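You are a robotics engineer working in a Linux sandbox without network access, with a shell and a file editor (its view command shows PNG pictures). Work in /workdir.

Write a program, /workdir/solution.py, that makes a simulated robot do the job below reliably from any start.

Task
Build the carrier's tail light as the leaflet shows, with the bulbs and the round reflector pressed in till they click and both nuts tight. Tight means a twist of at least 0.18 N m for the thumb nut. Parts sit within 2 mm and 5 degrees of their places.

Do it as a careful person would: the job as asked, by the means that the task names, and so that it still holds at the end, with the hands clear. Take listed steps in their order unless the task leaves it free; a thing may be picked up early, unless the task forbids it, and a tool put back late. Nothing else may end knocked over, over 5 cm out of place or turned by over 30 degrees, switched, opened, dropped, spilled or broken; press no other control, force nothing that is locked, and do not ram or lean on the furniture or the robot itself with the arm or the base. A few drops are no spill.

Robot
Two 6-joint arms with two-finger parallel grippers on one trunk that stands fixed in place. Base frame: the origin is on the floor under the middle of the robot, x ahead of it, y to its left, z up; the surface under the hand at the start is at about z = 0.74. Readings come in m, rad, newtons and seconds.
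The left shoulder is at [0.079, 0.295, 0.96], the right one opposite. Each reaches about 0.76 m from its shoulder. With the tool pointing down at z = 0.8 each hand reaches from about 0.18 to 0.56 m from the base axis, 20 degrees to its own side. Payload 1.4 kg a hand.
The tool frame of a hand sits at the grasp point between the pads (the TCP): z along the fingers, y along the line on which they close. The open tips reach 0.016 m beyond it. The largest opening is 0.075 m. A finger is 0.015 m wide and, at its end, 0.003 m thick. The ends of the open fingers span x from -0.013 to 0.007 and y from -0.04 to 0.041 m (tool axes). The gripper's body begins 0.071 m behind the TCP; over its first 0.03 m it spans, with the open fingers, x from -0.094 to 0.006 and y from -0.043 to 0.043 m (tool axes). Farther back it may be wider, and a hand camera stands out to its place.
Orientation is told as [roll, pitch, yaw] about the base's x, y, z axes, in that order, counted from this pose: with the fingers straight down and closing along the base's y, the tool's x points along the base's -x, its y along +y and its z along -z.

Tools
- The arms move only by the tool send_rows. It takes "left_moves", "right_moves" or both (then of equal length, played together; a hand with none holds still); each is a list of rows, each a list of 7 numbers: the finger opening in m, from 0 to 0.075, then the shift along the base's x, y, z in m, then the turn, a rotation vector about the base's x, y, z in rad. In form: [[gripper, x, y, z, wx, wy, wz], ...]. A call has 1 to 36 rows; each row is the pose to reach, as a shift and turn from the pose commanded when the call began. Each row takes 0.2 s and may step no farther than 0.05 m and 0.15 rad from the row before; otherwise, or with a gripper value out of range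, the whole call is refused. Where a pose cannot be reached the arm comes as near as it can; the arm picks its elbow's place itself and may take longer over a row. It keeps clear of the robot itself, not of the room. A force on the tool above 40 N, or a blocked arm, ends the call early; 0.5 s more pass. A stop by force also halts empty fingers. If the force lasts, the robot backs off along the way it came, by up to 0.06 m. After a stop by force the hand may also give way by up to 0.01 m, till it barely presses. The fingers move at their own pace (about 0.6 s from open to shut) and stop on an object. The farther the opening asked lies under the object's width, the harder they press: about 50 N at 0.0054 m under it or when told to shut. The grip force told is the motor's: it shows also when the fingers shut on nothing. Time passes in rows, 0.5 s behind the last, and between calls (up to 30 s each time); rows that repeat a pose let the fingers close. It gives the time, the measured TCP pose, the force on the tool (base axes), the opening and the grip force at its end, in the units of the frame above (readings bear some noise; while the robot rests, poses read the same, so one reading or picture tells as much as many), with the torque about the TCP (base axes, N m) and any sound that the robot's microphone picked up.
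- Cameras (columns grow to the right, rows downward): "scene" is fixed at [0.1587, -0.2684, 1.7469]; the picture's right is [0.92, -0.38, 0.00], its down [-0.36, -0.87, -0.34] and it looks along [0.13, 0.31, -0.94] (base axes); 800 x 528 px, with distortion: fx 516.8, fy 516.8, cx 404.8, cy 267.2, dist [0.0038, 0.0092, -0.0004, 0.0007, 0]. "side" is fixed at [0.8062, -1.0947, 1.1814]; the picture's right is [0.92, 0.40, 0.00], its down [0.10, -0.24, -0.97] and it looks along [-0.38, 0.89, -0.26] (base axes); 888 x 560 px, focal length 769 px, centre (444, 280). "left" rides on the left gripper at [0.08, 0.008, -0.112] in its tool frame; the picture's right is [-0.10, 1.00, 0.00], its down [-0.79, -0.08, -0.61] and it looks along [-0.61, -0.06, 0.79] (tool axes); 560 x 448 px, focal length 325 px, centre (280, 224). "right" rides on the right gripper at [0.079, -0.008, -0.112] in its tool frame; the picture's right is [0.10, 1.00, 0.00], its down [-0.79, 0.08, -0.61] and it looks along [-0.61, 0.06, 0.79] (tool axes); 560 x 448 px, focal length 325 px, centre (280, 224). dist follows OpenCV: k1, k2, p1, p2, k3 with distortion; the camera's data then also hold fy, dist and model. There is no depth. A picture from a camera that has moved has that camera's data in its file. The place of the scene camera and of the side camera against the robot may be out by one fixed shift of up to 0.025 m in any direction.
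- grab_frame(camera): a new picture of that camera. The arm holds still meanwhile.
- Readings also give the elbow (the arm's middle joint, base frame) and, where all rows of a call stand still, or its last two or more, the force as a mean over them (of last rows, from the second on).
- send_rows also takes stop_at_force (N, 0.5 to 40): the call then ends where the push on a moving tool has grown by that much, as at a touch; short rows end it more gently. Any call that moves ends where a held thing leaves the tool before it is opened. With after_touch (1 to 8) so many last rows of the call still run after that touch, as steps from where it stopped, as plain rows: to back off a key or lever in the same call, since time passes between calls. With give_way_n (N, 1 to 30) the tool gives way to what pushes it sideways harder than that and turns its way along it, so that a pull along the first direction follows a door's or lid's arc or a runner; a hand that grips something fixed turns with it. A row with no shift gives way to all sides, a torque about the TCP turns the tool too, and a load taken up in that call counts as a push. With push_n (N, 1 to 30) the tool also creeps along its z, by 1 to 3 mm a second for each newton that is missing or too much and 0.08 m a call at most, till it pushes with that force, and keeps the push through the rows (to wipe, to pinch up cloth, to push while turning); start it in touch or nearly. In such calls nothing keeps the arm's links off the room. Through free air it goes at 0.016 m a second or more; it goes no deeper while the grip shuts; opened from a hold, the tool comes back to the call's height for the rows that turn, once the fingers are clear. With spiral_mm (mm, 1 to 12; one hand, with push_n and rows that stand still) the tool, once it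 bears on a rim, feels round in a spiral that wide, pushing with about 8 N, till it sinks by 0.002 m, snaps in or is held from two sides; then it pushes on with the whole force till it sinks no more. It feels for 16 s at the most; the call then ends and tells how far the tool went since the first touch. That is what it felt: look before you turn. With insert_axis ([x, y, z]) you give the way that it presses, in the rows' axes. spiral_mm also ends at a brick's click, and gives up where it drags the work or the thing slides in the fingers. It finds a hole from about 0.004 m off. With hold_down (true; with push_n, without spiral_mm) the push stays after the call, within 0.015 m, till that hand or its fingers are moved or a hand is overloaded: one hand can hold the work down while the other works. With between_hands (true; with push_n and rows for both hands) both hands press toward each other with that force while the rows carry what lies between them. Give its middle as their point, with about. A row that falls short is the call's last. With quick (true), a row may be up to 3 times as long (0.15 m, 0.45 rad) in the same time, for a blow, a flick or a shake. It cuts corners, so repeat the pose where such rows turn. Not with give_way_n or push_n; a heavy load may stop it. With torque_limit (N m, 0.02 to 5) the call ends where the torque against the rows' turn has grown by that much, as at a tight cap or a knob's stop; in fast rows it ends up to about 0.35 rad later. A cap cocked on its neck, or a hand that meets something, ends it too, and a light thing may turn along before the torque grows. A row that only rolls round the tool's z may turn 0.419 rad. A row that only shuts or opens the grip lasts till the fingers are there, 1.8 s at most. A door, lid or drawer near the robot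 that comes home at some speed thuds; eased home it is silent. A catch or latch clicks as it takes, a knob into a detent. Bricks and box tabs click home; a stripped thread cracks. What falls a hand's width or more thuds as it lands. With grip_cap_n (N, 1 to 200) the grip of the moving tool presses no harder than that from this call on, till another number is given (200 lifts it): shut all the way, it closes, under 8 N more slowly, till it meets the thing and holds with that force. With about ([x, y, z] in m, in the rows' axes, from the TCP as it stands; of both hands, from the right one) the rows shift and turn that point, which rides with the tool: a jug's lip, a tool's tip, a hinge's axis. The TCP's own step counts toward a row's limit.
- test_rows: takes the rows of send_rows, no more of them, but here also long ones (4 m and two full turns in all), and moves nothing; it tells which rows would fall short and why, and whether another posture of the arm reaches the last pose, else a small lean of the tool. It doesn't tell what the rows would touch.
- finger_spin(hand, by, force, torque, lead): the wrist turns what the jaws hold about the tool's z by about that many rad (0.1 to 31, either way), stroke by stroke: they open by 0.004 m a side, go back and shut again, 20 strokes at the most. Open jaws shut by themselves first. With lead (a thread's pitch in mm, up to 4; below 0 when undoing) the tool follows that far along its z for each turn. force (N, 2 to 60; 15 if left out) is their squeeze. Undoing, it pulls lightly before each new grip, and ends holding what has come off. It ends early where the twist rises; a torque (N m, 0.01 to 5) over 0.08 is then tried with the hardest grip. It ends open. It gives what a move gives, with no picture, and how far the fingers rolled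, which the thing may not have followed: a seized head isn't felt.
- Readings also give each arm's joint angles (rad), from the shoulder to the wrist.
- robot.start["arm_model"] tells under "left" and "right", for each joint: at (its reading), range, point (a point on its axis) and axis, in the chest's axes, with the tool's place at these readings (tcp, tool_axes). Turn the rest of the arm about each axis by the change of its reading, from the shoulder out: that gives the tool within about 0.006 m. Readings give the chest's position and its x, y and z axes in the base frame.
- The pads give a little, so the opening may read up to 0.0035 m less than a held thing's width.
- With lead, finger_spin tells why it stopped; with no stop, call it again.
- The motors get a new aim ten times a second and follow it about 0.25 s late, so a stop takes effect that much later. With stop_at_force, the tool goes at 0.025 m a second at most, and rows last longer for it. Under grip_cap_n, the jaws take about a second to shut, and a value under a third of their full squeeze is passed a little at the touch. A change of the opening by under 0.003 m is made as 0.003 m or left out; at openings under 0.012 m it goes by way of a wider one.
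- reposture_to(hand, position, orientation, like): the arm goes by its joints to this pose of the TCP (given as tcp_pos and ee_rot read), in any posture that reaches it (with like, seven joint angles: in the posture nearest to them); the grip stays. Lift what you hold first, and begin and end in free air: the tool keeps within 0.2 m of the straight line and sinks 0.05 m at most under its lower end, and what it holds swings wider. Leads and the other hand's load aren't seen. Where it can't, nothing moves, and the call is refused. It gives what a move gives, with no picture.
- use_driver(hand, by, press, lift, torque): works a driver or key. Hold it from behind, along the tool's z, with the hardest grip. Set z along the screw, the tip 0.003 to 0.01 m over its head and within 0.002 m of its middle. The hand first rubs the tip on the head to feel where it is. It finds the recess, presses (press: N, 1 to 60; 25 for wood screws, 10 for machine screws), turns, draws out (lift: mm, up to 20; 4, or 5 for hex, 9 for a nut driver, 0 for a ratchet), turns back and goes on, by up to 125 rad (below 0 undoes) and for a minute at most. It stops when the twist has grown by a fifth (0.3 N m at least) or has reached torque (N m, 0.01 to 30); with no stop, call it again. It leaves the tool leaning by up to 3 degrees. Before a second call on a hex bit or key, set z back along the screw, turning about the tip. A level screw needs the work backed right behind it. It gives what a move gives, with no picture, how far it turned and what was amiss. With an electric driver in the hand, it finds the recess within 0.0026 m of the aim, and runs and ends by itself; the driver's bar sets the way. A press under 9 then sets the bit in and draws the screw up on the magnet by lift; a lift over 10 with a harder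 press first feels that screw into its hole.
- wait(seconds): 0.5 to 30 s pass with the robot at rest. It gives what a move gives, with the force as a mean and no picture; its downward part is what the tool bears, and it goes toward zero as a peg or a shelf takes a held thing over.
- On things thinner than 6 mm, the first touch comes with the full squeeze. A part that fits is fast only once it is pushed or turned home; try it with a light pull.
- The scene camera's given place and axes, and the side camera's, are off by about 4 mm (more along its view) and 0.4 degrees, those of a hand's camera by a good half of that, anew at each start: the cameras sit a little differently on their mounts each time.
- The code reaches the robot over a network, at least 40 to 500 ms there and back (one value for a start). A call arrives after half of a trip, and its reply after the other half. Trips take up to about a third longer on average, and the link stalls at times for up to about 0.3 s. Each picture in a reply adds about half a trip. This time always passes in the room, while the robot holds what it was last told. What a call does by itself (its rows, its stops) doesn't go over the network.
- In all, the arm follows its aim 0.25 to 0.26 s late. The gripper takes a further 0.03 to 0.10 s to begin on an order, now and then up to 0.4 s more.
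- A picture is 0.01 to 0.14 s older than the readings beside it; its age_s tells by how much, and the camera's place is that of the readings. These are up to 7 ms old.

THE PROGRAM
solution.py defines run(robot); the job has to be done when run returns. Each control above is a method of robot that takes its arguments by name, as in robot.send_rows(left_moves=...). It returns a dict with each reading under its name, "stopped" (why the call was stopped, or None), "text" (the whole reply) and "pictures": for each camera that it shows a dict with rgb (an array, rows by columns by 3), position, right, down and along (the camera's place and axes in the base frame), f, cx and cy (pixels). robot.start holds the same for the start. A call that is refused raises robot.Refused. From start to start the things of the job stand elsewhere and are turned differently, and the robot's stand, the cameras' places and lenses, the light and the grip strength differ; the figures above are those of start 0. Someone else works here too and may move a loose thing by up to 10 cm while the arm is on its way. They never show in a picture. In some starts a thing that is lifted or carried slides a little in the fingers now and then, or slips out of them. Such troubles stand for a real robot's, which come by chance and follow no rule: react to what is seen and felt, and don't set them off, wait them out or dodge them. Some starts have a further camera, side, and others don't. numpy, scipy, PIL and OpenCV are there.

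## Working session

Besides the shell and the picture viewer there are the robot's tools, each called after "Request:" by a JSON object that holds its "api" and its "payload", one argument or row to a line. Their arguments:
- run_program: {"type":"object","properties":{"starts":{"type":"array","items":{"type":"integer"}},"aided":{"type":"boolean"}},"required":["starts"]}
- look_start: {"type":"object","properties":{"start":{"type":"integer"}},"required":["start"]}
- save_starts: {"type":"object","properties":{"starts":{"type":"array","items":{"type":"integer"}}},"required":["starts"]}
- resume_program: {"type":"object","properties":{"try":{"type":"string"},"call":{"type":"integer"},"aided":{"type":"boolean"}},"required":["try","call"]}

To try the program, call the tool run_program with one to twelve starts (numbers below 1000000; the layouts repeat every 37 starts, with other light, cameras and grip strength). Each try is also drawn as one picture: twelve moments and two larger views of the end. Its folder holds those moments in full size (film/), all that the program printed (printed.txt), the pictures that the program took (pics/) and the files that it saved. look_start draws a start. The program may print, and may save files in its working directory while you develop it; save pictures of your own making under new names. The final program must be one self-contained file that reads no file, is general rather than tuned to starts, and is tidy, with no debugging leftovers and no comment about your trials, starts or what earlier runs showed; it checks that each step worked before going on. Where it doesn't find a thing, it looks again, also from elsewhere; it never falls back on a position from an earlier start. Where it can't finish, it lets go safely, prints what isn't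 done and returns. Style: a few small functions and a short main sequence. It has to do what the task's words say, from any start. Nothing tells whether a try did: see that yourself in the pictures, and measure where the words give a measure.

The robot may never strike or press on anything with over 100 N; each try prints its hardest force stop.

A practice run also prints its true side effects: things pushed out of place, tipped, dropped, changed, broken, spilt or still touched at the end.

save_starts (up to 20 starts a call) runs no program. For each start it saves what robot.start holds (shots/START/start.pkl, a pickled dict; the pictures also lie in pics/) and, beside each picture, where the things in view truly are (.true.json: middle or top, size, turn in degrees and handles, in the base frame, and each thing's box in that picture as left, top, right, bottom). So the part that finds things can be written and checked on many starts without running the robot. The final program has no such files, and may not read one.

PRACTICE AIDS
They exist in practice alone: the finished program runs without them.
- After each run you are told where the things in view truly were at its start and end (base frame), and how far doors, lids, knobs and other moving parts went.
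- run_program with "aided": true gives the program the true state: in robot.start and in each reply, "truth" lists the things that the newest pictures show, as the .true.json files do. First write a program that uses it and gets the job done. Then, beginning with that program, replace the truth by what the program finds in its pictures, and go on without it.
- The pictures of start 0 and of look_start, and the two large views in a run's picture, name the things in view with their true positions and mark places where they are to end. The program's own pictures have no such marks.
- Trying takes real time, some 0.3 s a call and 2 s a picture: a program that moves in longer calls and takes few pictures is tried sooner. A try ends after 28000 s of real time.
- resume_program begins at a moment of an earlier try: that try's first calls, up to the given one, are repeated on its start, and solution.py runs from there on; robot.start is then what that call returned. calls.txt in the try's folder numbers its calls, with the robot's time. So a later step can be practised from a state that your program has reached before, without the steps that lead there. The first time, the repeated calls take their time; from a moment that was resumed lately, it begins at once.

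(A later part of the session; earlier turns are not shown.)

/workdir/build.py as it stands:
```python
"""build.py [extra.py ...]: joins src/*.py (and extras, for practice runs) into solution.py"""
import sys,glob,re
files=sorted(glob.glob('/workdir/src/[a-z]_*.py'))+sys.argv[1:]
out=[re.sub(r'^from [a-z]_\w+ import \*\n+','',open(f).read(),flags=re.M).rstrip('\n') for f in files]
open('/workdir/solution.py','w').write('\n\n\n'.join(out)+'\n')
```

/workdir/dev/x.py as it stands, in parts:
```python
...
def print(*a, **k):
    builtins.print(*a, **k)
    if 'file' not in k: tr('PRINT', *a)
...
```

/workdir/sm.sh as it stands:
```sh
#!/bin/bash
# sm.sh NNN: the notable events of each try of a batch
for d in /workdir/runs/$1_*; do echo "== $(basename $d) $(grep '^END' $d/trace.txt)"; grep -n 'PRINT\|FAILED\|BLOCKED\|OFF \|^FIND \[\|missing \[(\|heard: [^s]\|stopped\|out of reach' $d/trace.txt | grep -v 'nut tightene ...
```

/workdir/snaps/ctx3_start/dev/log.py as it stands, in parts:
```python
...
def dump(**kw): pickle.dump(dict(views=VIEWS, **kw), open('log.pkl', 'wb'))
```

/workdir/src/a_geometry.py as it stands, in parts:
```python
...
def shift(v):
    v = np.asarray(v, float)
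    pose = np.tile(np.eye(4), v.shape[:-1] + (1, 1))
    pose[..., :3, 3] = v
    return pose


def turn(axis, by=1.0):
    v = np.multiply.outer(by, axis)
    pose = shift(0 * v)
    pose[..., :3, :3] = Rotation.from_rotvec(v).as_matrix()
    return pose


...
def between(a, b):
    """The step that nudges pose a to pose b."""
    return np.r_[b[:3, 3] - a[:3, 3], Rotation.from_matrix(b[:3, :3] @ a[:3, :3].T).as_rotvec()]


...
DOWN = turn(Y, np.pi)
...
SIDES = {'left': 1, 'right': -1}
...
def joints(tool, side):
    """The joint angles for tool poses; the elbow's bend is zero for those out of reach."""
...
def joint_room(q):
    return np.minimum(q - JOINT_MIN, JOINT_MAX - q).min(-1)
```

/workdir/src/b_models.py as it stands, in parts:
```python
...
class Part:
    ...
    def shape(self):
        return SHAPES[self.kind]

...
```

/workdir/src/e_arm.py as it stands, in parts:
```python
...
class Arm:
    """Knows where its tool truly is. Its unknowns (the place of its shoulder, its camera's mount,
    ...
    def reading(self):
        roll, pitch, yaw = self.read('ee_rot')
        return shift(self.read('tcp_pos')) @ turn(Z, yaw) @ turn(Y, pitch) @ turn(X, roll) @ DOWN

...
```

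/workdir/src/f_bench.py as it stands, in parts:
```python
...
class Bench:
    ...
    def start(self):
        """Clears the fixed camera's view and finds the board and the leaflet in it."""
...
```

Request:
{"api": "run_program", "payload": {
  "starts": [7,8,9,10,11,12,14],
  "aided": true
}}

```text
start 7: the program ran to its end; ended at 1425 s after 1106 calls; force stops 0; side effects: none; picture: runs/029_start7/film.png
truly, at the start (base frame, m): reflector cup middle [0.463, 0.322, 0.76], turned -90.0 degrees; orange lens middle [0.206, 0.229, 0.773], turned 124.0 degrees; reflector cup middle [0.609, 0.295, 0.751], turned -126.0 degrees; red lens middle [0.21, 0.114, 0.773], turned 95.0 degrees; reflector cup middle [0.347, 0.265, 0.76], turned -49.0 degrees; red lens middle [0.217, -0.267, 0.773], turned -15.0 degrees; reflector cup middle [0.282, 0.286, 0.76], turned 179.0 degrees; white lens middle [0.24, -0.061, 0.773], turned -121.0 degrees; reflector cup middle [0.208, 0.024, 0.76], turned 103.0 degrees; red lens middle [0.197, 0.325, 0.773], turned -28.0 degrees; lens bezel middle [0.47, 0.02, 0.763], turned -90.0 degrees; push-fit bulb middle [0.4, -0.206, 0.767], turned -90.0 degrees; push-fit bulb middle [0.502, -0.201, 0.758], turned -98.0 degrees; push-fit bulb middle [0.435, -0.287, 0.758], turned 177.0 degrees; push-fit bulb middle [0.345, -0.227, 0.767], turned -90.0 degrees; push-fit bulb middle [0.287, -0.323, 0.749], turned -83.0 degrees
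truly, at the end (base frame, m): reflector cup middle [0.373, 0.076, 0.78], turned -109.0 degrees; orange lens middle [0.373, 0.132, 0.787], turned 101.0 degrees; reflector cup middle [0.373, -0.036, 0.78], turned -176.0 degrees; red lens middle [0.373, 0.076, 0.787], turned 54.0 degrees; reflector cup middle [0.373, 0.02, 0.78], turned -77.0 degrees; red lens middle [0.373, -0.092, 0.787], turned 85.0 degrees; reflector cup middle [0.373, 0.132, 0.78], turned 149.0 degrees; white lens middle [0.373, -0.036, 0.787], turned -131.0 degrees; reflector cup middle [0.372, -0.092, 0.78], turned 61.0 degrees; red lens middle [0.197, 0.325, 0.773], turned -28.0 degrees; lens bezel middle [0.47, 0.02, 0.763], turned -90.0 degrees; push-fit bulb middle [0.373, -0.092, 0.787], turned -67.0 degrees; push-fit bulb middle [0.373, 0.02, 0.787], turned 96.0 degrees; push-fit bulb middle [0.373, 0.076, 0.787], turned 13.0 degrees; push-fit bulb middle [0.373, -0.036, 0.787], turned -71.0 degrees; push-fit bulb middle [0.373, 0.132, 0.787], turned 45.0 degrees
trying again: a pose was out of reach
trying again: a pose was out of reach
trying again: a pose was out of reach
trying again: a pose was out of reach
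trying again: a pose was out of reach
trying again: a pose was out of reach
trying again: a pose was out of reach
trying again: a pose was out of reach
trying again: a pose was out of reach
trying again: a pose was out of reach
trying again: a pose was out of reach
trying again: a pose was out of reach
trying again: a pose was out of reach
trying again: a pose was out of reach
trying again: a pose was out of reach
trying again: a pose was out of reach
trying again: a pose was out of reach
trying again: a pose was out of reach
trying again: a pose was out of reach
trying again: a pose was out of reach
trying again: a pose was out of reach
not done: lens, bezel, nut, nut, reflector

start 8: the program crashed; ended at 1463 s after 1296 calls; force stops 0; side effects: none; picture: runs/029_start8/film.png
truly, at the start (base frame, m): reflector cup middle [0.705, 0.283, 0.751], turned 90.0 degrees; orange lens middle [0.307, 0.218, 0.773], turned 54.0 degrees; reflector cup middle [0.555, 0.294, 0.76], turned 61.0 degrees; red lens middle [0.295, 0.121, 0.773], turned 167.0 degrees; reflector cup middle [0.445, 0.264, 0.76], turned -153.0 degrees; red lens middle [0.329, -0.162, 0.773], turned -90.0 degrees; reflector cup middle [0.348, -0.005, 0.76], turned 64.0 degrees; white lens middle [0.329, -0.078, 0.773], turned -90.0 degrees; reflector cup middle [0.413, 0.359, 0.757], turned 3.0 degrees; red lens middle [0.318, 0.345, 0.773], turned 101.0 degrees; lens bezel middle [0.57, 0.02, 0.763], turned -90.0 degrees; push-fit bulb middle [0.5, -0.206, 0.767], turned -90.0 degrees; push-fit bulb middle [0.605, -0.191, 0.758], turned -89.0 degrees; push-fit bulb middle [0.5, -0.29, 0.767], turned -90.0 degrees; push-fit bulb middle [0.432, -0.302, 0.758], turned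 -15.0 degrees; push-fit bulb middle [0.322, -0.303, 0.758], turned 13.0 degrees
truly, at the end (base frame, m): reflector cup middle [0.473, -0.091, 0.78], turned 41.0 degrees; orange lens middle [0.472, 0.132, 0.787], turned 51.0 degrees; reflector cup middle [0.472, 0.021, 0.78], turned 34.0 degrees; red lens middle [0.473, 0.021, 0.787], turned -68.0 degrees; reflector cup middle [0.472, 0.077, 0.78], turned -174.0 degrees; red lens middle [0.473, -0.091, 0.787], turned -23.0 degrees; white lens middle [0.472, -0.035, 0.787], turned -5.0 degrees; reflector cup middle [0.472, -0.035, 0.78], turned -93.0 degrees; red lens middle [0.472, 0.077, 0.787], turned -9.0 degrees; lens bezel middle [0.56, 0.037, 0.759], turned -90.0 degrees; push-fit bulb middle [0.473, -0.035, 0.787], turned -12.0 degrees; push-fit bulb middle [0.473, 0.133, 0.787], turned 175.0 degrees; push-fit bulb middle [0.473, -0.091, 0.787], turned -10.0 degrees; push-fit bulb middle [0.473, 0.077, 0.787], turned -39.0 degrees; push-fit bulb middle [0.473, 0.021, 0.787], turned 5.0 degrees; thumb nut middle [0.723, -0.25, 0.749], turned 9.0 degrees
trying again: the bulb sits wrong in the hand
trying again: the bezel is not where it was
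trying again: the bezel sits wrong in the hand
Traceback (most recent call last):
  File "solution.py", line 1777, in run
    try: _run(robot)
         ~~~~^^^^^^^
  File "solution.py", line 1631, in run
    fill(bench, seats)
    ~~~~^^^^^^^^^^^^^^
  File "solution.py", line 1602, in fill
    advance(bench, part, seats)
    ~~~~~~~^^^^^^^^^^^^^^^^^^^^
  File "solution.py", line 1565, in advance
    return bench.find_missing(part.middle)
           ~~~~~~~~~~~~~~~~~~^^^^^^^^^^^^^
  File "solution.py", line 1748, in find_missing_logged
    old = list(b.parts); tr('FIND', near is not None and mm(near)); _find_missing(b, near)
                                                                    ~~~~~~~~~~~~~^^^^^^^^^
  File "solution.py", line 1138, in find_missing
    self.take_stock(list(filter(None, views)), places[norm((places - near)[:, :2]) < 0.15])
    ~~~~~~~~~~~~~~~^^^^^^^^^^^^^^^^^^^^^^^^^^^^^^^^^^^^^^^^^^^^^^^^^^^^^^^^^^^^^^^^^^^^^^^^
  File "solution.py", line 1129, in take_stock
    for score, part in search(*sort, places, views, self.parts, 3 * self.missing(*sort) + 4):
                       ~~~~~~^^^^^^^^^^^^^^^^^^^^^^^^^^^^^^^^^^^^^^^^^^^^^^^^^^^^^^^^^^^^^^^
  File "solution.py", line 749, in search
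    guesses = [find_flat(kind, best_views(views, places.mean(0), solids), xs, ys, z, np.arange(-40, 41, 2))
               ~~~~~~~~~^^^^^^^^^^^^^^^^^^^^^^^^^^^^^^^^^^^^^^^^^^^^^^^^^^^^^^^^^^^^^^^^^^^^^^^^^^^^^^^^^^^
  File "solution.py", line 773, in find_flat
    options.append((score.max(), shift(places[score.argmax()]) @ spin))
                    ^^^^^^^^^
AttributeError: 'int' object has no attribute 'max'

start 9: the program ran to its end; ended at 1049 s after 787 calls; force stops 0; side effects: none; picture: runs/029_start9/film.png
truly, at the start (base frame, m): reflector cup middle [0.625, 0.222, 0.751], turned -44.0 degrees; orange lens middle [0.279, 0.102, 0.773], turned -90.0 degrees; reflector cup middle [0.458, 0.24, 0.76], turned -100.0 degrees; red lens middle [0.276, -0.062, 0.773], turned -138.0 degrees; reflector cup middle [0.389, 0.264, 0.755], turned 72.0 degrees; red lens middle [0.279, -0.262, 0.773], turned -90.0 degrees; reflector cup middle [0.441, 0.154, 0.76], turned -90.0 degrees; white lens middle [0.258, 0.025, 0.773], turned 165.0 degrees; reflector cup middle [0.367, 0.176, 0.76], turned 139.0 degrees; red lens middle [0.275, 0.237, 0.773], turned 96.0 degrees; lens bezel middle [0.52, -0.08, 0.763], turned -90.0 degrees; push-fit bulb middle [0.494, -0.381, 0.758], turned -99.0 degrees; push-fit bulb middle [0.577, -0.318, 0.749], turned -124.0 degrees; push-fit bulb middle [0.45, -0.39, 0.767], turned -90.0 degrees; push-fit bulb middle [0.203, -0.247, 0.749], turned -170.0 degrees; push-fit bulb middle [0.348, -0.362, 0.758], turned -123.0 degrees
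truly, at the end (base frame, m): reflector cup middle [0.424, -0.136, 0.78], turned -85.0 degrees; orange lens middle [0.279, 0.102, 0.773], turned -90.0 degrees; reflector cup middle [0.423, -0.081, 0.78], turned -38.0 degrees; red lens middle [0.276, -0.062, 0.773], turned -138.0 degrees; reflector cup middle [0.423, -0.193, 0.78], turned -61.0 degrees; red lens middle [0.279, -0.262, 0.773], turned -90.0 degrees; reflector cup middle [0.423, -0.024, 0.78], turned 140.0 degrees; white lens middle [0.258, 0.025, 0.773], turned 165.0 degrees; reflector cup middle [0.423, 0.031, 0.78], turned 128.0 degrees; red lens middle [0.275, 0.237, 0.773], turned 96.0 degrees; lens bezel middle [0.52, -0.08, 0.763], turned -90.0 degrees; push-fit bulb middle [0.423, -0.08, 0.787], turned -127.0 degrees; push-fit bulb middle [0.577, -0.318, 0.749], turned -125.0 degrees; push-fit bulb middle [0.423, -0.192, 0.787], turned -58.0 degrees; push-fit bulb middle [0.203, -0.247, 0.749], turned -170.0 degrees; push-fit bulb middle [0.423, -0.136, 0.787], turned -137.0 degrees
trying again: a pose was out of reach
trying again: a pose was out of reach
trying again: the nut is not where it was
trying again: a pose was out of reach
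trying again: a pose was out of reach
trying again: the nut is not where it was
trying again: the nut is not where it was
trying again: a pose was out of reach
trying again: the nut is not where it was
trying again: a pose was out of reach
trying again: a pose was out of reach
trying again: a pose was out of reach
trying again: a pose was out of reach
trying again: a pose was out of reach
trying again: a pose was out of reach
trying again: the nut is not where it was
trying again: a pose was out of reach
trying again: the bulb is not where it was
trying again: a pose was out of reach
trying again: the nut is not where it was
trying again: a pose was out of reach
not done: bulb, bulb, lens, lens, lens, lens, lens, bezel, nut, nut, reflector

start 10: the program ran to its end; ended at 1750 s after 1232 calls; force stops 0; side effects: none; picture: runs/029_start10/film.png
truly, at the start (base frame, m): reflector cup middle [0.452, 0.235, 0.76], turned 110.0 degrees; orange lens middle [0.229, 0.152, 0.773], turned -90.0 degrees; reflector cup middle [0.573, 0.267, 0.751], turned 6.0 degrees; red lens middle [0.229, 0.068, 0.773], turned -90.0 degrees; reflector cup middle [0.391, 0.272, 0.76], turned -90.0 degrees; red lens middle [0.229, -0.212, 0.773], turned -90.0 degrees; reflector cup middle [0.253, -0.018, 0.76], turned 97.0 degrees; white lens middle [0.209, -0.111, 0.773], turned 138.0 degrees; reflector cup middle [0.283, 0.31, 0.756], turned -5.0 degrees; red lens middle [0.205, 0.265, 0.773], turned -159.0 degrees; lens bezel middle [0.47, -0.03, 0.763], turned -90.0 degrees; push-fit bulb middle [0.525, -0.077, 0.752], turned -27.0 degrees; push-fit bulb middle [0.564, -0.35, 0.75], turned 174.0 degrees; push-fit bulb middle [0.532, -0.284, 0.749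], turned -132.0 degrees; push-fit bulb middle [0.305, -0.266, 0.758], turned 75.0 degrees; push-fit bulb middle [0.246, -0.265, 0.758], turned 101.0 degrees
truly, at the end (base frame, m): reflector cup middle [0.374, 0.026, 0.78], turned 80.0 degrees; orange lens middle [0.373, 0.082, 0.787], turned -136.0 degrees; reflector cup middle [0.374, -0.03, 0.78], turned -54.0 degrees; red lens middle [0.374, 0.026, 0.787], turned -106.0 degrees; reflector cup middle [0.373, 0.082, 0.78], turned -110.0 degrees; red lens middle [0.374, -0.142, 0.787], turned -90.0 degrees; reflector cup middle [0.374, -0.086, 0.78], turned 67.0 degrees; white lens middle [0.374, -0.086, 0.787], turned -174.0 degrees; reflector cup middle [0.374, -0.142, 0.78], turned -118.0 degrees; red lens middle [0.205, 0.265, 0.773], turned -159.0 degrees; lens bezel middle [0.47, -0.03, 0.763], turned -90.0 degrees; push-fit bulb middle [0.373, 0.082, 0.787], turned 124.0 degrees; push-fit bulb middle [0.374, -0.142, 0.787], turned -80.0 degrees; push-fit bulb middle [0.373, -0.03, 0.787], turned 61.0 degrees; push-fit bulb middle [0.374, -0.086, 0.787], turned -106.0 degrees; push-fit bulb middle [0.373, 0.026, 0.787], turned 118.0 degrees
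trying again: a pose was out of reach
trying again: a pose was out of reach
trying again: a pose was out of reach
trying again: a pose was out of reach
trying again: a pose was out of reach
trying again: a pose was out of reach
trying again: a pose was out of reach
trying again: a pose was out of reach
trying again: a pose was out of reach
trying again: a pose was out of reach
trying again: a pose was out of reach
trying again: a pose was out of reach
trying again: a pose was out of reach
trying again: a pose was out of reach
trying again: a pose was out of reach
trying again: a pose was out of reach
trying again: a pose was out of reach
trying again: a pose was out of reach
trying again: a pose was out of reach
trying again: a pose was out of reach
trying again: a pose was out of reach
not done: lens, bezel, nut, nut, reflector

start 11: the program ran to its end; ended at 2587 s after 2004 calls; force stops 0; side effects: none; picture: runs/029_start11/film.png
truly, at the start (base frame, m): reflector cup middle [0.58, 0.233, 0.76], turned 157.0 degrees; orange lens middle [0.399, 0.201, 0.773], turned 73.0 degrees; reflector cup middle [0.664, 0.262, 0.751], turned -179.0 degrees; red lens middle [0.297, 0.014, 0.773], turned 170.0 degrees; reflector cup middle [0.491, 0.272, 0.76], turned -90.0 degrees; red lens middle [0.335, -0.371, 0.77], turned -179.0 degrees; reflector cup middle [0.332, -0.058, 0.76], turned 113.0 degrees; white lens middle [0.323, -0.18, 0.773], turned 137.0 degrees; reflector cup middle [0.392, 0.291, 0.76], turned 53.0 degrees; red lens middle [0.319, 0.284, 0.773], turned 22.0 degrees; lens bezel middle [0.57, -0.03, 0.763], turned -90.0 degrees; push-fit bulb middle [0.658, -0.321, 0.749], turned -6.0 degrees; push-fit bulb middle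 [0.606, -0.319, 0.758], turned -174.0 degrees; push-fit bulb middle [0.5, -0.34, 0.767], turned -90.0 degrees; push-fit bulb middle [0.47, -0.304, 0.758], turned 63.0 degrees; push-fit bulb middle [0.329, -0.284, 0.758], turned 122.0 degrees
truly, at the end (base frame, m): reflector cup middle [0.474, 0.026, 0.78], turned 118.0 degrees; orange lens middle [0.474, 0.082, 0.787], turned 160.0 degrees; reflector cup middle [0.474, -0.03, 0.78], turned 129.0 degrees; red lens middle [0.474, -0.141, 0.787], turned 73.0 degrees; reflector cup middle [0.473, -0.085, 0.78], turned -82.0 degrees; red lens middle [0.474, -0.03, 0.787], turned 127.0 degrees; reflector cup middle [0.473, -0.141, 0.78], turned 93.0 degrees; white lens middle [0.474, -0.086, 0.787], turned -143.0 degrees; reflector cup middle [0.474, 0.082, 0.78], turned -67.0 degrees; red lens middle [0.474, 0.026, 0.787], turned 98.0 degrees; lens bezel middle [0.474, -0.029, 0.77], turned -90.0 degrees; push-fit bulb middle [0.474, 0.026, 0.787], turned -155.0 degrees; push-fit bulb middle [0.473, -0.086, 0.787], turned 121.0 degrees; push-fit bulb middle [0.473, -0.142, 0.787], turned -93.0 degrees; push-fit bulb middle [0.473, -0.03, 0.787], turned -24.0 degrees; push-fit bulb middle [0.474, 0.082, 0.787], turned -37.0 degrees
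trying again: the bezel is not where it was
trying again: the bezel is not where it was
trying again: the bezel is not where it was
nut tightened with 0.48 N m
nut tightened with 0.34 N m
time up

start 12: the program crashed; ended at 1449 s after 1148 calls; force stops 0; side effects: none; picture: runs/029_start12/film.png
truly, at the start (base frame, m): reflector cup middle [0.539, 0.372, 0.76], turned 165.0 degrees; orange lens middle [0.255, 0.2, 0.773], turned 72.0 degrees; reflector cup middle [0.641, 0.347, 0.751], turned -79.0 degrees; red lens middle [0.282, 0.105, 0.773], turned -80.0 degrees; reflector cup middle [0.441, 0.372, 0.76], turned -90.0 degrees; red lens middle [0.253, -0.248, 0.773], turned -52.0 degrees; reflector cup middle [0.441, 0.304, 0.76], turned -90.0 degrees; white lens middle [0.246, 0.009, 0.773], turned -106.0 degrees; reflector cup middle [0.374, 0.309, 0.76], turned 164.0 degrees; red lens middle [0.251, 0.359, 0.773], turned 124.0 degrees; lens bezel middle [0.52, 0.07, 0.763], turned -90.0 degrees; push-fit bulb middle [0.49, -0.171, 0.758], turned 42.0 degrees; push-fit bulb middle [0.557, -0.139, 0.758], turned -8.0 degrees; push-fit bulb middle [0.45, -0.24, 0.767], turned -90.0 degrees; push-fit bulb middle [0.239, -0.125, 0.758], turned -97.0 degrees; push-fit bulb middle [0.302, -0.102, 0.758], turned -1.0 degrees
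truly, at the end (base frame, m): reflector cup middle [0.423, 0.014, 0.78], turned 115.0 degrees; orange lens middle [0.423, 0.183, 0.787], turned 18.0 degrees; reflector cup middle [0.423, -0.042, 0.78], turned -128.0 degrees; red lens middle [0.423, 0.127, 0.787], turned -71.0 degrees; reflector cup middle [0.423, 0.126, 0.78], turned -130.0 degrees; red lens middle [0.423, -0.042, 0.787], turned -95.0 degrees; reflector cup middle [0.423, 0.07, 0.78], turned -121.0 degrees; white lens middle [0.423, 0.014, 0.787], turned -126.0 degrees; reflector cup middle [0.423, 0.182, 0.78], turned 144.0 degrees; red lens middle [0.423, 0.071, 0.787], turned 44.0 degrees; lens bezel middle [0.422, 0.07, 0.77], turned 90.0 degrees; push-fit bulb middle [0.423, 0.126, 0.787], turned -165.0 degrees; push-fit bulb middle [0.423, 0.07, 0.787], turned -96.0 degrees; push-fit bulb middle [0.423, -0.042, 0.787], turned -71.0 degrees; push-fit bulb middle [0.423, 0.182, 0.787], turned 63.0 degrees; thumb nut middle [0.614, -0.186, 0.749], turned -63.0 degrees
Traceback (most recent call last):
  File "solution.py", line 1777, in run
    try: _run(robot)
         ~~~~^^^^^^^
  File "solution.py", line 1631, in run
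    fill(bench, seats)
    ~~~~^^^^^^^^^^^^^^
  File "solution.py", line 1602, in fill
    advance(bench, part, seats)
    ~~~~~~~^^^^^^^^^^^^^^^^^^^^
  File "solution.py", line 1565, in advance
    return bench.find_missing(part.middle)
           ~~~~~~~~~~~~~~~~~~^^^^^^^^^^^^^
  File "solution.py", line 1748, in find_missing_logged
    old = list(b.parts); tr('FIND', near is not None and mm(near)); _find_missing(b, near)
                                                                    ~~~~~~~~~~~~~^^^^^^^^^
  File "solution.py", line 1138, in find_missing
    self.take_stock(list(filter(None, views)), places[norm((places - near)[:, :2]) < 0.15])
    ~~~~~~~~~~~~~~~^^^^^^^^^^^^^^^^^^^^^^^^^^^^^^^^^^^^^^^^^^^^^^^^^^^^^^^^^^^^^^^^^^^^^^^^
  File "solution.py", line 1129, in take_stock
    for score, part in search(*sort, places, views, self.parts, 3 * self.missing(*sort) + 4):
                       ~~~~~~^^^^^^^^^^^^^^^^^^^^^^^^^^^^^^^^^^^^^^^^^^^^^^^^^^^^^^^^^^^^^^^
  File "solution.py", line 749, in search
    guesses = [find_flat(kind, best_views(views, places.mean(0), solids), xs, ys, z, np.arange(-40, 41, 2))
               ~~~~~~~~~^^^^^^^^^^^^^^^^^^^^^^^^^^^^^^^^^^^^^^^^^^^^^^^^^^^^^^^^^^^^^^^^^^^^^^^^^^^^^^^^^^^
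  File "solution.py", line 773, in find_flat
    options.append((score.max(), shift(places[score.argmax()]) @ spin))
                    ^^^^^^^^^
AttributeError: 'int' object has no attribute 'max'

start 14: the program ran to its end; ended at 2533 s after 1976 calls; force stops 0; side effects: none; picture: runs/029_start14/film.png
truly, at the start (base frame, m): reflector cup middle [0.677, 0.196, 0.751], turned -36.0 degrees; orange lens middle [0.296, 0.112, 0.773], turned -79.0 degrees; reflector cup middle [0.566, 0.187, 0.76], turned 129.0 degrees; red lens middle [0.317, -0.01, 0.773], turned -121.0 degrees; reflector cup middle [0.491, 0.222, 0.76], turned -90.0 degrees; red lens middle [0.325, -0.296, 0.773], turned -165.0 degrees; reflector cup middle [0.451, 0.162, 0.76], turned 26.0 degrees; white lens middle [0.341, -0.145, 0.773], turned -156.0 degrees; reflector cup middle [0.325, 0.247, 0.76], turned 88.0 degrees; red lens middle [0.395, 0.271, 0.769], turned -67.0 degrees; lens bezel middle [0.57, -0.08, 0.763], turned -90.0 degrees; push-fit bulb middle [0.6, -0.296, 0.758], turned 71.0 degrees; push-fit bulb middle [0.635, -0.366, 0.749], turned 85.0 degrees; push-fit bulb middle [0.5, -0.39, 0.767], turned -90.0 degrees; push-fit bulb middle [0.321, -0.369, 0.758], turned -155.0 degrees; push-fit bulb middle [0.46, -0.407, 0.758], turned -60.0 degrees
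truly, at the end (base frame, m): reflector cup middle [0.473, -0.135, 0.78], turned -88.0 degrees; orange lens middle [0.474, 0.032, 0.787], turned -157.0 degrees; reflector cup middle [0.473, -0.192, 0.78], turned 160.0 degrees; red lens middle [0.315, -0.167, 0.773], turned -41.0 degrees; reflector cup middle [0.474, -0.024, 0.78], turned 138.0 degrees; red lens middle [0.473, -0.192, 0.787], turned -146.0 degrees; reflector cup middle [0.474, 0.032, 0.78], turned -71.0 degrees; white lens middle [0.473, -0.136, 0.787], turned -105.0 degrees; reflector cup middle [0.473, -0.08, 0.78], turned -19.0 degrees; red lens middle [0.474, -0.024, 0.787], turned -146.0 degrees; lens bezel middle [0.473, -0.081, 0.77], turned -90.0 degrees; push-fit bulb middle [0.473, -0.024, 0.787], turned 75.0 degrees; push-fit bulb middle [0.473, -0.08, 0.787], turned 99.0 degrees; push-fit bulb middle [0.473, -0.192, 0.787], turned -91.0 degrees; push-fit bulb middle [0.473, 0.032, 0.787], turned 138.0 degrees; push-fit bulb middle [0.473, -0.136, 0.787], turned -75.0 degrees
trying again: the cup is not where it was
trying again: the cup is not where it was
trying again: the cup is not where it was
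trying again: the cup is not where it was
trying again: the bulb did not click
trying again: the bezel is not where it was
trying again: the fingers missed the bezel
trying again: stopped in row 3 (right hand): the held thing left the tool; the commanded pose is now the measured one
nut tightened with 0.36 N m
trying again: the nut is not where it was
nut tightened with 0.34 N m
time up
```

```bash
cd /workdir; ./sm.sh 029 150 9
```

```text
== 029_start10 END calls 1232 cpu 123 real 1734 MB 453
387:   in hand bulb[26.9 -0.2 12.1] ax(-85.4 0.6) moved [0.7 0.0 2.8] belief 0.08 OFF 5.0 mid [157.9 -255.4 775.4] tilt 88 ['bulb[159.0 -254.0 780.0] 
546:   in hand bulb[21.7 1.0 26.2] ax(-60.1 -1.2) moved [-0.9 0.6 -0.3] belief 0.50 OFF 4.6 mid [189.0 -319.2 781.1] tilt 88 ['bulb[191.0 -320.0 777.0
1325: #1046 1383s send_r l n24 [-61.3 -6.2 -38.1]  tcp[204.7 265.3 891.7] F[0.2 0.7 3.1] T-0.04 w59.0/0 left hand out of reach, approached as far as t
1326:PRINT trying again: a pose was out of reach
1412: #1112 1471s send_r l n22 [-56.7 -19.6 -37.1]  tcp[208.2 265.9 880.5] F[-0.5 -0.6  0.6] T0.00 w59.0/0 left hand out of reach, approached as far a
1413:PRINT trying again: a pose was out of reach
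1422: #1118 1485s send_r l n24 [-61.4 -5.9 -38.5]  tcp[201.9 268.2 897.8] F[ 2.8 -1.1  6.1] T-0.04 w59.0/0 left hand out of reach, approached as far a
1423:PRINT trying again: a pose was out of reach
1432: #1124 1500s send_r l n24 [-60.0 -6.3 -37.0]  tcp[203.2 267.0 893.7] F[1.5 0.8 3.7] T-0.12 w59.5/0 left hand out of reach, approached as far as t
== 029_start11 END calls 2004 cpu 118 real 3907 MB 424
496:   in hand bulb[0.4 -0.5 50.3] ax(0.1 0.2) moved [0.6 -0.4 9.4] belief 0.36 OFF 7.9 mid [-0.3 -112.5 792.2] tilt 2 ['bulb[1.0 -112.0 800.0] t2 z[0
567:   in hand bulb[19.2 1.0 31.9] ax(-55.2 -0.7) moved [-1.2 0.7 3.3] belief 0.58 OFF 2.7 mid [-143.2 -252.3 784.4] tilt 89 ['bulb[-143.0 -253.0 787.
859:   in hand bulb[-25.0 0.3 34.4] ax(49.8 0.1) moved [-3.5 0.1 4.2] belief 0.38 OFF 4.9 mid [-162.4 177.8 771.5] tilt 7 ['bulb[-162.0 176.0 776.0] t
1440:PRINT trying again: the bezel is not where it was
1453:PRINT trying again: the bezel is not where it was
1465:PRINT trying again: the bezel is not where it was
1493:   in hand bezel[-72.0 -0.2 57.9] ax(-30.2 -0.6) moved [-0.7 0.0 -0.9] belief 0.45 OFF 6.2 mid [101.3 1.3 790.9] tilt 1 ['bezel[97.0 -1.0 787.0] 
1497:   in hand bezel[-66.8 4.1 62.4] ax(-30.4 -0.6) moved [1.3 -0.1 2.2] belief 0.24 OFF 7.5 mid [-2.5 -2.4 822.0] tilt 2 ['bezel[0.0 -2.0 829.0] t1 
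1536:   touched down from [2.7 -0.1 38.7] [2.6 -0.1 40.3] miss [4.4 -0.7 37.3] [3.2 -0.7 39.7] BLOCKED
== 029_start12 
311:   in hand cup[7.4 0.1 19.7] ax(-30.8 -1.1) moved [0.3 -0.0 -0.1] belief 0.43 OFF 3.4 mid [-3.4 -113.1 805.5] tilt 1 ['cup[-2.0 -115.0 803.0] t1 z
606:   in hand bulb[17.6 -0.8 34.9] ax(-50.0 0.2) moved [-0.3 -1.0 -0.2] belief 0.24 OFF 2.8 mid [-98.8 187.7 778.7] tilt 1 ['bulb[-101.0 186.0 778.0]
1463:   EXAMINE FAILED bezel  [1.5 6.2 771.2] tilt 1 belief 0.39 moved 6.4 ['bezel[-1.0 0.0 770.0] t0 z[0.766, 0.775]']
1464:FIND [-0.3 0.0 770.9]
== 029_start14 END calls 1976 cpu 134 real 3476 MB 442
80:   in hand cup[-2.0 -0.8 26.5] ax(2.8 1.1) moved [-0.1 -0.0 -0.1] belief 0.33 OFF 2.8 mid [-0.8 109.5 801.6] tilt 1 ['cup[-2.0 110.0 804.0] t1 z[0.
142:   in hand cup[-1.8 -0.7 27.9] ax(6.5 0.2) moved [-0.3 -0.7 3.3] belief 0.51 OFF 3.1 mid [18.0 300.8 785.7] tilt 1 ['cup[16.0 301.0 788.0] t0 z[0.
256:PRINT trying again: the cup is not where it was
292:   in hand cup[9.3 0.2 24.9] ax(-30.7 1.1) moved [0.3 0.2 -0.0] belief 0.37 OFF 4.6 mid [0.6 -54.8 791.9] tilt 0 ['cup[5.0 -56.0 792.0] t4 z[0.779
304:   in hand cup[7.2 2.1 28.9] ax(-30.1 1.1) moved [1.2 -0.6 2.0] belief 0.17 OFF 2.8 mid [0.7 -55.2 791.5] tilt 1 ['cup[2.0 -55.0 794.0] t4 z[0.781
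332:PRINT trying again: the cup is not where it was
345:PRINT trying again: the cup is not where it was
363:PRINT trying again: the cup is not where it was
570:   in hand bulb[24.3 0.6 34.7] ax(-53.8 -1.3) moved [4.9 0.1 3.6] belief 0.14 OFF 6.1 mid [-153.5 279.1 774.0] tilt 1 ['bulb[-153.0 278.0 780.0] t
== 029_start7 END calls 1106 cpu 108 real 1465 MB 440
328:   in hand cup[7.6 0.3 24.4] ax(-26.3 -0.6) moved [-0.0 0.1 0.0] belief 0.44 OFF 2.8 mid [0.2 -56.3 794.4] tilt 1 ['cup[2.0 -58.0 793.0] t0 z[0.78
1021: #810 968s send_r r n20 [-37.2 -45.0 -40.3]  tcp[215.0 -268.6 858.8] F[1.7 1.4 1.9] T-0.08 w58.8/0 right hand out of reach, approached as far as 
1022:PRINT trying again: a pose was out of reach
1233: #972 1155s send_r l n1 [-0.0 -3.2 -0.1]  tcp[195.5 329.3 822.6] F[-0.4  0.3  1.1] T-0.03 w57.0/0 left hand out of reach, approached as far as th
1234:PRINT trying again: a pose was out of reach
1235: #973 1156s send_r l n4 [3.1 0.1 32.0]  tcp[196.2 328.0 831.2] F[-0.5  0.5 -0.6] T-0.02 w57.0/0 left hand out of reach, approached as far as the 
1236:PRINT trying again: a pose was out of reach
1237: #974 1157s send_r l n4 [0.3 -0.2 30.2]  tcp[196.3 328.1 831.2] F[-0.5 -0.2 -1.6] T-0.02 w57.0/0 left hand out of reach, approached as far as the
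1238:PRINT trying again: a pose was out of reach
== 029_start8 
122:   in hand cup[-0.7 0.2 25.3] ax(-3.4 0.4) moved [0.5 0.3 1.9] belief 0.17 OFF 4.0 mid [3.7 112.5 808.5] tilt 16 ['cup[0.0 113.0 810.0] t1 z[0.799
258:   in hand cup[0.8 0.2 24.4] ax(-2.5 1.1) moved [-0.1 0.3 1.7] belief 0.24 OFF 3.9 mid [0.4 112.6 792.2] tilt 2 ['cup[0.0 112.0 796.0] t9 z[0.782,
395:   in hand cup[-1.7 0.7 20.9] ax(4.5 -0.6) moved [-0.1 0.2 -0.2] belief 0.40 OFF 2.7 mid [1.0 -0.7 792.9] tilt 1 ['cup[2.0 1.0 791.0] t2 z[0.779, 
811:PRINT trying again: the bulb sits wrong in the hand
1076:   in hand bulb[20.9 -0.3 30.5] ax(-60.9 0.5) moved [-1.0 -0.0 3.8] belief 0.53 OFF 3.5 mid [-86.8 -138.3 784.5] tilt 93 ['bulb[-87.0 -138.0 788.
1474:   in hand lens[-1.4 1.4 43.6] ax(-0.1 -1.7) moved [-0.1 0.1 0.2] belief 0.69 OFF 4.5 mid [-5.0 -54.7 828.7] tilt 0 ['lens[-7.0 -53.0 825.0] t1 z
1491:   in hand lens[-3.4 1.5 50.9] ax(-1.8 -1.4) moved [-0.2 -0.3 3.7] belief 0.50 OFF 4.3 mid [0.5 -54.8 792.7] tilt 3 ['lens[1.0 -55.0 797.0] t0 z[
1587:PRINT trying again: the bezel is not where it was
1620:   in hand bezel[47.9 1.1 41.3] ax(23.7 1.3) moved [0.3 -0.1 -0.1] belief 0.23 OFF 6.2 mid [96.7 1.8 780.1] tilt 2 ['bezel[91.0 3.0 778.0] t2 z[0
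== 029_start9 END calls 787 cpu 161 real 1095 MB 436
440:   in hand bulb[-0.5 -0.5 40.8] ax(-0.6 0.6) moved [-0.0 -0.0 0.0] belief 0.36 OFF 2.8 mid [0.2 -110.8 821.7] tilt 0 ['bulb[1.0 -111.0 819.0] t1 z
458:   in hand bulb[-1.1 -1.2 52.0] ax(-0.2 0.7) moved [0.2 -0.2 8.5] belief 0.32 OFF 8.5 mid [0.1 -112.6 791.5] tilt 1 ['bulb[-0.0 -112.0 800.0] t1 z
767: #600 699s send_r r n12 [-16.6 -17.4 -69.1]  tcp[202.0 -234.8 815.6] F[-3.1  1.5 -1. ] T-0.08 w27.5/0 right hand out of reach, approached as far a
768:PRINT trying again: a pose was out of reach
777: #606 711s send_r r n4 [-31.2 -32.3 -49.6]  tcp[208.1 -234.9 800.2] F[ 5.   2.8 -1.9] T-0.10 w28.5/0 right hand out of reach, approached as far as
778:PRINT trying again: a pose was out of reach
797:PRINT trying again: the nut is not where it was
807: #625 750s send_r r n13 [-13.8 -16.9 -72.2]  tcp[198.0 -233.9 821.2] F[1.7 0.1 0.2] T0.00 w24.0/0 right hand out of reach, approached as far as th
808:PRINT trying again: a pose was out of reach
```

```bash
cd /workdir && grep -h 'out of reach, ' runs/029_*/trace.txt | sed 's/.*w[0-9.]*\/[0-9]* //' | sed 's/[0-9.]\+/N/g' | sort | uniq -c; grep -h 'out of reach, ' runs/029_start7/trace.txt | head -3; grep -n 'PLAN' runs/029_start7/trace.txt | tail -7 | cut -c1-200;  grep -n 'PLAN' runs/029_start10/trace.txt | tail -4 | cut -c1-200; grep -n 'PLAN' runs/029_start9/trace.txt | tail -12 | cut -c1-200; grep -h 'out of reach, ' runs/029_start9/trace.txt | cut -c1-100 | head -20
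```

```text
     39 left hand out of reach, approached as far as the arm can: row N (row N: the arm would meet the robot's body; short by N m and N rad)
     17 right hand out of reach, approached as far as the arm can: row N (row N: the arm would meet the robot's body; short by N m and N rad)
 #810 968s send_r r n20 [-37.2 -45.0 -40.3]  tcp[215.0 -268.6 858.8] F[1.7 1.4 1.9] T-0.08 w58.8/0 right hand out of reach, approached as far as the arm can: row 19 (row 19: the arm would meet the robot's body; short by 0.005 m and 0.0 rad)
 #972 1155s send_r l n1 [-0.0 -3.2 -0.1]  tcp[195.5 329.3 822.6] F[-0.4  0.3  1.1] T-0.03 w57.0/0 left hand out of reach, approached as far as the arm can: row 1 (row 1: the arm would meet the robot's body; short by 0.004 m and 0.017 rad)
 #973 1156s send_r l n4 [3.1 0.1 32.0]  tcp[196.2 328.0 831.2] F[-0.5  0.5 -0.6] T-0.02 w57.0/0 left hand out of reach, approached as far as the arm can: row 2 (row 2: the arm would meet the robot's body; short by 0.006 m and 0.0 rad)
1354:PLAN lens[-175.8 305.1 748.6] ax(-0.5 -0.1) red -> lens[0.0 0.0 763.0] ax(0.0 0.0) left cost 0.1 lean 0 width 45 tool z [0.01, 0.0, -1.0]
1365:PLAN lens[-175.8 305.1 748.3] ax(-0.8 -0.1) red -> lens[0.0 0.0 763.0] ax(0.0 0.0) left cost 0.1 lean 5 width 45 tool z [-0.07, 0.0, -1.0]
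1377:PLAN lens[-175.8 305.0 748.2] ax(-0.9 -0.1) red -> lens[0.0 0.0 763.0] ax(0.0 0.0) left cost 0.1 lean 5 width 45 tool z [-0.07, 0.0, -1.0]
1388:PLAN lens[-175.8 305.1 748.1] ax(-1.0 -0.2) red -> lens[0.0 0.0 763.0] ax(0.0 0.0) left cost 0.1 lean 5 width 45 tool z [-0.07, 0.0, -1.0]
1400:PLAN lens[-175.9 305.1 748.0] ax(-1.0 -0.1) red -> lens[0.0 0.0 763.0] ax(0.0 0.0) left cost 0.1 lean 5 width 45 tool z [-0.07, 0.0, -1.0]
1411:PLAN lens[-174.8 304.5 749.4] ax(-0.9 0.1) red -> lens[0.0 0.0 763.0] ax(0.0 0.0) left cost 0.1 lean 5 width 45 tool z [-0.07, 0.0, -1.0]
1422:PLAN lens[-175.9 305.1 748.5] ax(-0.5 -0.1) red -> lens[0.0 0.0 763.0] ax(0.0 0.0) left cost 0.1 lean 0 width 45 tool z [0.01, 0.0, -1.0]
1574:PLAN lens[-167.5 295.1 748.9] ax(-0.4 -0.3) red -> lens[0.0 0.0 763.0] ax(0.0 0.0) left cost 0.3 lean 0 width 45 tool z [0.01, 0.01, -1.0]
1584:PLAN lens[-167.1 295.2 749.2] ax(-0.8 -0.5) red -> lens[0.0 0.0 763.0] ax(0.0 0.0) left cost 0.3 lean 0 width 45 tool z [0.01, 0.01, -1.0]
1594:PLAN lens[-167.6 295.2 748.9] ax(-0.5 -0.4) red -> lens[0.0 0.0 763.0] ax(0.0 0.0) left cost 0.3 lean 0 width 45 tool z [0.01, 0.01, -1.0]
1606:PLAN lens[-167.1 295.2 749.4] ax(-0.6 -0.4) red -> lens[0.0 0.0 763.0] ax(0.0 0.0) left cost 0.2 lean 0 width 45 tool z [0.01, 0.01, -1.0]
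934:PLAN bulb[-217.2 -185.2 747.5] ax(-10.3 79.6) white -> bulb[-76.9 -192.3 758.3] ax(-10.0 -80.0) right cost 6.2 lean 90 width 19 tool z [-0.17, -0.01, -0.98]
945:PLAN bulb[-217.3 -185.0 748.0] ax(-10.0 79.9) white -> bulb[-76.9 -192.3 758.3] ax(-10.0 -80.0) right cost 6.1 lean 90 width 19 tool z [-0.17, -0.01, -0.98]
956:PLAN bulb[-217.2 -185.0 749.2] ax(-10.3 79.7) white -> bulb[-76.9 -227.7 758.3] ax(-10.0 80.0) right cost 6.1 lean 95 width 19 tool z [-0.18, 0.04, -0.98]
967:PLAN bulb[-217.2 -184.8 748.0] ax(-10.2 79.8) white -> bulb[-76.9 -192.3 758.3] ax(-10.0 -80.0) right cost 9.2 lean 90 width 19 tool z [-0.17, -0.02, -0.98]
979:PLAN bulb[168.5 -248.0 748.8] ax(-55.1 34.9) white -> bulb[168.5 -248.0 748.8] ax(-55.1 34.9) left cost inf lean 180 width 19 tool z [-0.82, 0.57, 0.03]
986:PLAN nut[137.5 -302.1 746.7] ax(62.8 -0.7) brass -> nut[-89.5 -210.0 761.2] ax(90.0 0.0) right cost 2.2 lean -90 width 24 tool z [0.46, -0.0, -0.89]
999:PLAN bulb[-219.8 -184.2 747.9] ax(-11.3 78.6) white -> bulb[-76.9 -227.7 758.3] ax(-10.0 80.0) right cost 9.4 lean 100 width 19 tool z [-0.21, 0.16, -0.97]
1010:PLAN bulb[167.1 -247.1 750.4] ax(-55.1 34.9) white -> bulb[-80.5 -213.1 750.1] ax(1.7 9.8) right cost 10.4 lean 60 width 19 tool z [0.22, -0.52, -0.83]
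1023:PLAN bulb[-217.3 -184.3 748.5] ax(-10.6 79.4) white -> bulb[-76.9 -227.7 758.3] ax(-10.0 80.0) right cost 6.2 lean 95 width 19 tool z [-0.19, 0.05, -0.98]
1035:PLAN bulb[168.5 -247.9 748.9] ax(-55.6 34.4) white -> bulb[168.5 -247.9 748.9] ax(-55.6 34.4) left cost inf lean 180 width 19 tool z [-0.82, 0.56, 0.04]
1041:PLAN nut[137.7 -302.3 746.4] ax(61.9 -0.4) brass -> nut[-89.5 -210.0 761.2] ax(90.0 0.0) right cost 5.2 lean -85 width 24 tool z [0.39, -0.0, -0.92]
1054:PLAN bulb[-217.0 -184.4 748.0] ax(-10.6 79.4) white -> bulb[-76.9 -192.3 758.3] ax(-10.0 -80.0) right cost 8.7 lean 90 width 19 tool z [-0.17, -0.03, -0.98]
 #600 699s send_r r n12 [-16.6 -17.4 -69.1]  tcp[202.0 -234.8 815.6] F[-3.1  1.5 -1. ] T-0.08 w27.5/
 #606 711s send_r r n4 [-31.2 -32.3 -49.6]  tcp[208.1 -234.9 800.2] F[ 5.   2.8 -1.9] T-0.10 w28.5/0
 #625 750s send_r r n13 [-13.8 -16.9 -72.2]  tcp[198.0 -233.9 821.2] F[1.7 0.1 0.2] T0.00 w24.0/0 ri
 #632 764s send_r r n3 [-30.1 -31.8 -48.3]  tcp[207.6 -237.0 801.6] F[-4.3  2.2  0.3] T-0.04 w26.9/0
 #663 823s send_r r n13 [-14.3 -18.8 -70.2]  tcp[198.6 -232.1 820.3] F[ 0.7  1.6 -0.8] T0.03 w25.0/0
 #694 875s send_r r n13 [-14.1 -17.8 -71.4]  tcp[201.0 -233.8 821.0] F[ 1.7 -0.1 -0.2] T0.04 w27.2/0
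 #701 887s send_r r n13 [-14.1 -18.2 -72.2]  tcp[200.7 -231.8 820.3] F[ 1.5  0.8 -0.1] T0.05 w25.6/0
 #708 900s send_r r n13 [-15.8 -17.5 -70.2]  tcp[198.7 -232.7 821.8] F[-1.6  0.3  0.2] T0.06 w24.6/0
 #715 912s send_r r n13 [-14.3 -17.1 -71.2]  tcp[201.1 -233.8 817.4] F[ 1.8  0.9 -1. ] T0.05 w24.0/0
 #722 926s send_r r n3 [-31.2 -32.4 -49.3]  tcp[207.1 -238.8 797.5] F[ 4.1  2.8 -1. ] T-0.08 w25.9/0
 #729 941s send_r r n13 [-15.0 -17.7 -71.3]  tcp[199.9 -232.2 821.1] F[1.  0.1 0.2] T0.04 w26.6/0 ri
 #750 979s send_r r n13 [-17.9 -15.9 -67.5]  tcp[199.2 -235.7 819.7] F[0.9 1.5 1.1] T0.00 w24.0/0 ri
 #765 1008s send_r r n11 [-18.3 -15.4 -70.3]  tcp[205.6 -235.8 812.9] F[ 1.3  1.1 -0.3] T0.05 w25.6/
 #785 1045s send_r r n13 [-14.5 -17.6 -68.9]  tcp[196.6 -232.9 823.7] F[-1.1 -0.2  0. ] T0.03 w26.9/
```

```bash
cd /workdir && ls runs/029_start7 runs/029_start7/film | head -40; cat runs/029_start7/film/*.json 2>/dev/null | head -5
```

```text
runs/029_start7:
calls.txt
ck
film
film.png
lags.txt
pics
printed.txt
solution.py
trace.txt
views

runs/029_start7/film:
00_0s.png
01_44s.png
02_95s.png
03_153s.png
04_242s.png
05_334s.png
06_508s.png
07_660s.png
08_816s.png
09_1004s.png
10_1171s.png
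11_1425s.png
```

```bash
cd /workdir && ./py - <<'E'
import cv2,numpy as np
a=cv2.imread('runs/029_start7/film/10_1171s.png'); print(a.shape)
b=cv2.imread('start0/pics/000_side.png'); print(b.shape)
h=500
cv2.imwrite('tmp/show.png',np.hstack([cv2.resize(x,(x.shape[1]*h//x.shape[0],h)) for x in (a,b)]))
E
grep -il "body" dev/*.py tmp/*.py runs/00*/printed.txt | head
```

```text
(400, 640, 3)
(560, 888, 3)
tmp/p2.py
```

View /workdir/tmp/show.png

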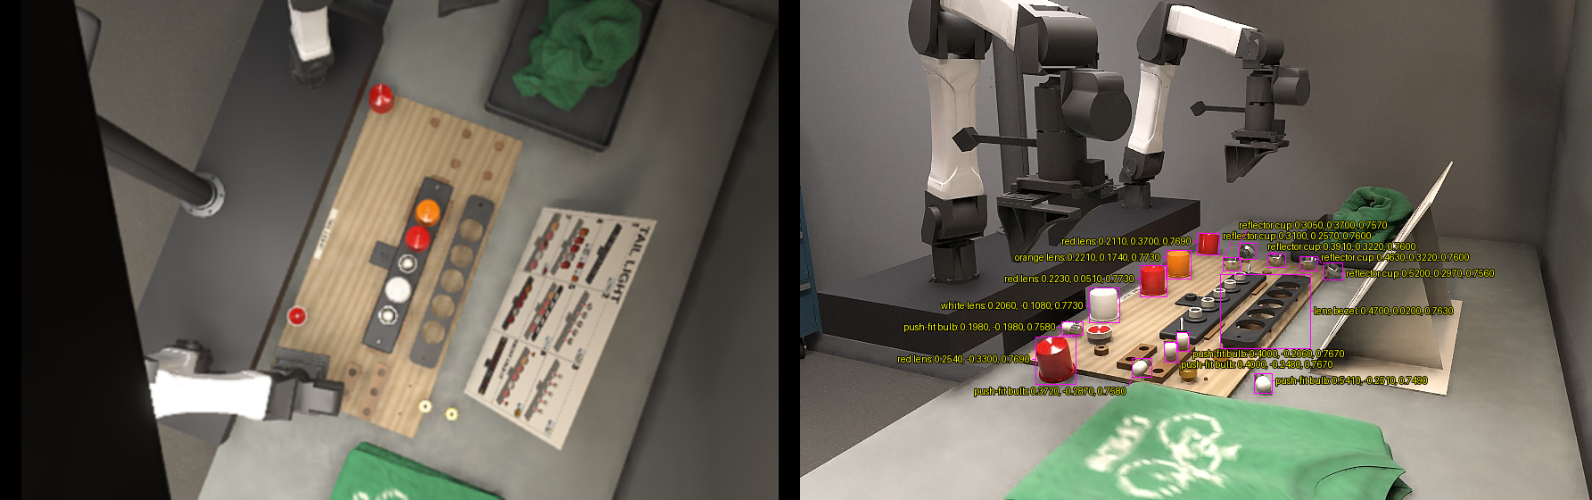

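```bash
cd /workdir && cat > dev/probe.py <<'E'
def run(robot):
    import pickle
    rng = np.random.default_rng(int(abs(robot.start['pictures']['scene']['position'][0]) * 1e6))
    arms = [Arm(robot, n) for n in SIDES]; out = []
    t0 = time.time()
    while len(out) < 900 and time.time() - t0 < 330:
        arm = arms[len(out) % 2]
        p = np.array([rng.uniform(.14, .27), rng.uniform(-.1, .5) * arm.side, rng.uniform(.75, .95)])
        T = shift(p) @ turn(np.r_[rng.normal(0, .3, 2), 0]) @ turn(Z, rng.uniform(-np.pi, np.pi)) @ DOWN
        q = joints(T, arm.side)
        if joint_room(q) < .03 or q[2] < .2: continue
        w = float(rng.choice([.0, .03, .06, .075]))
        far = shift([.1, 0, .06]) @ T
        rows = [[w, *map(float, between(arm.reading(), x))] for x in (far, T)]
        r = robot.test_rows(**{arm.name + '_moves': rows})
        out.append((arm.side, T, w, r['text']))
        if len(out) < 8: print(r['text'])
    pickle.dump(out, open('probe.pkl', 'wb')); print(len(out))
E
sed -i '1i import time' dev/probe.py; ./py build.py dev/probe.py
```

```text
(no output)
```

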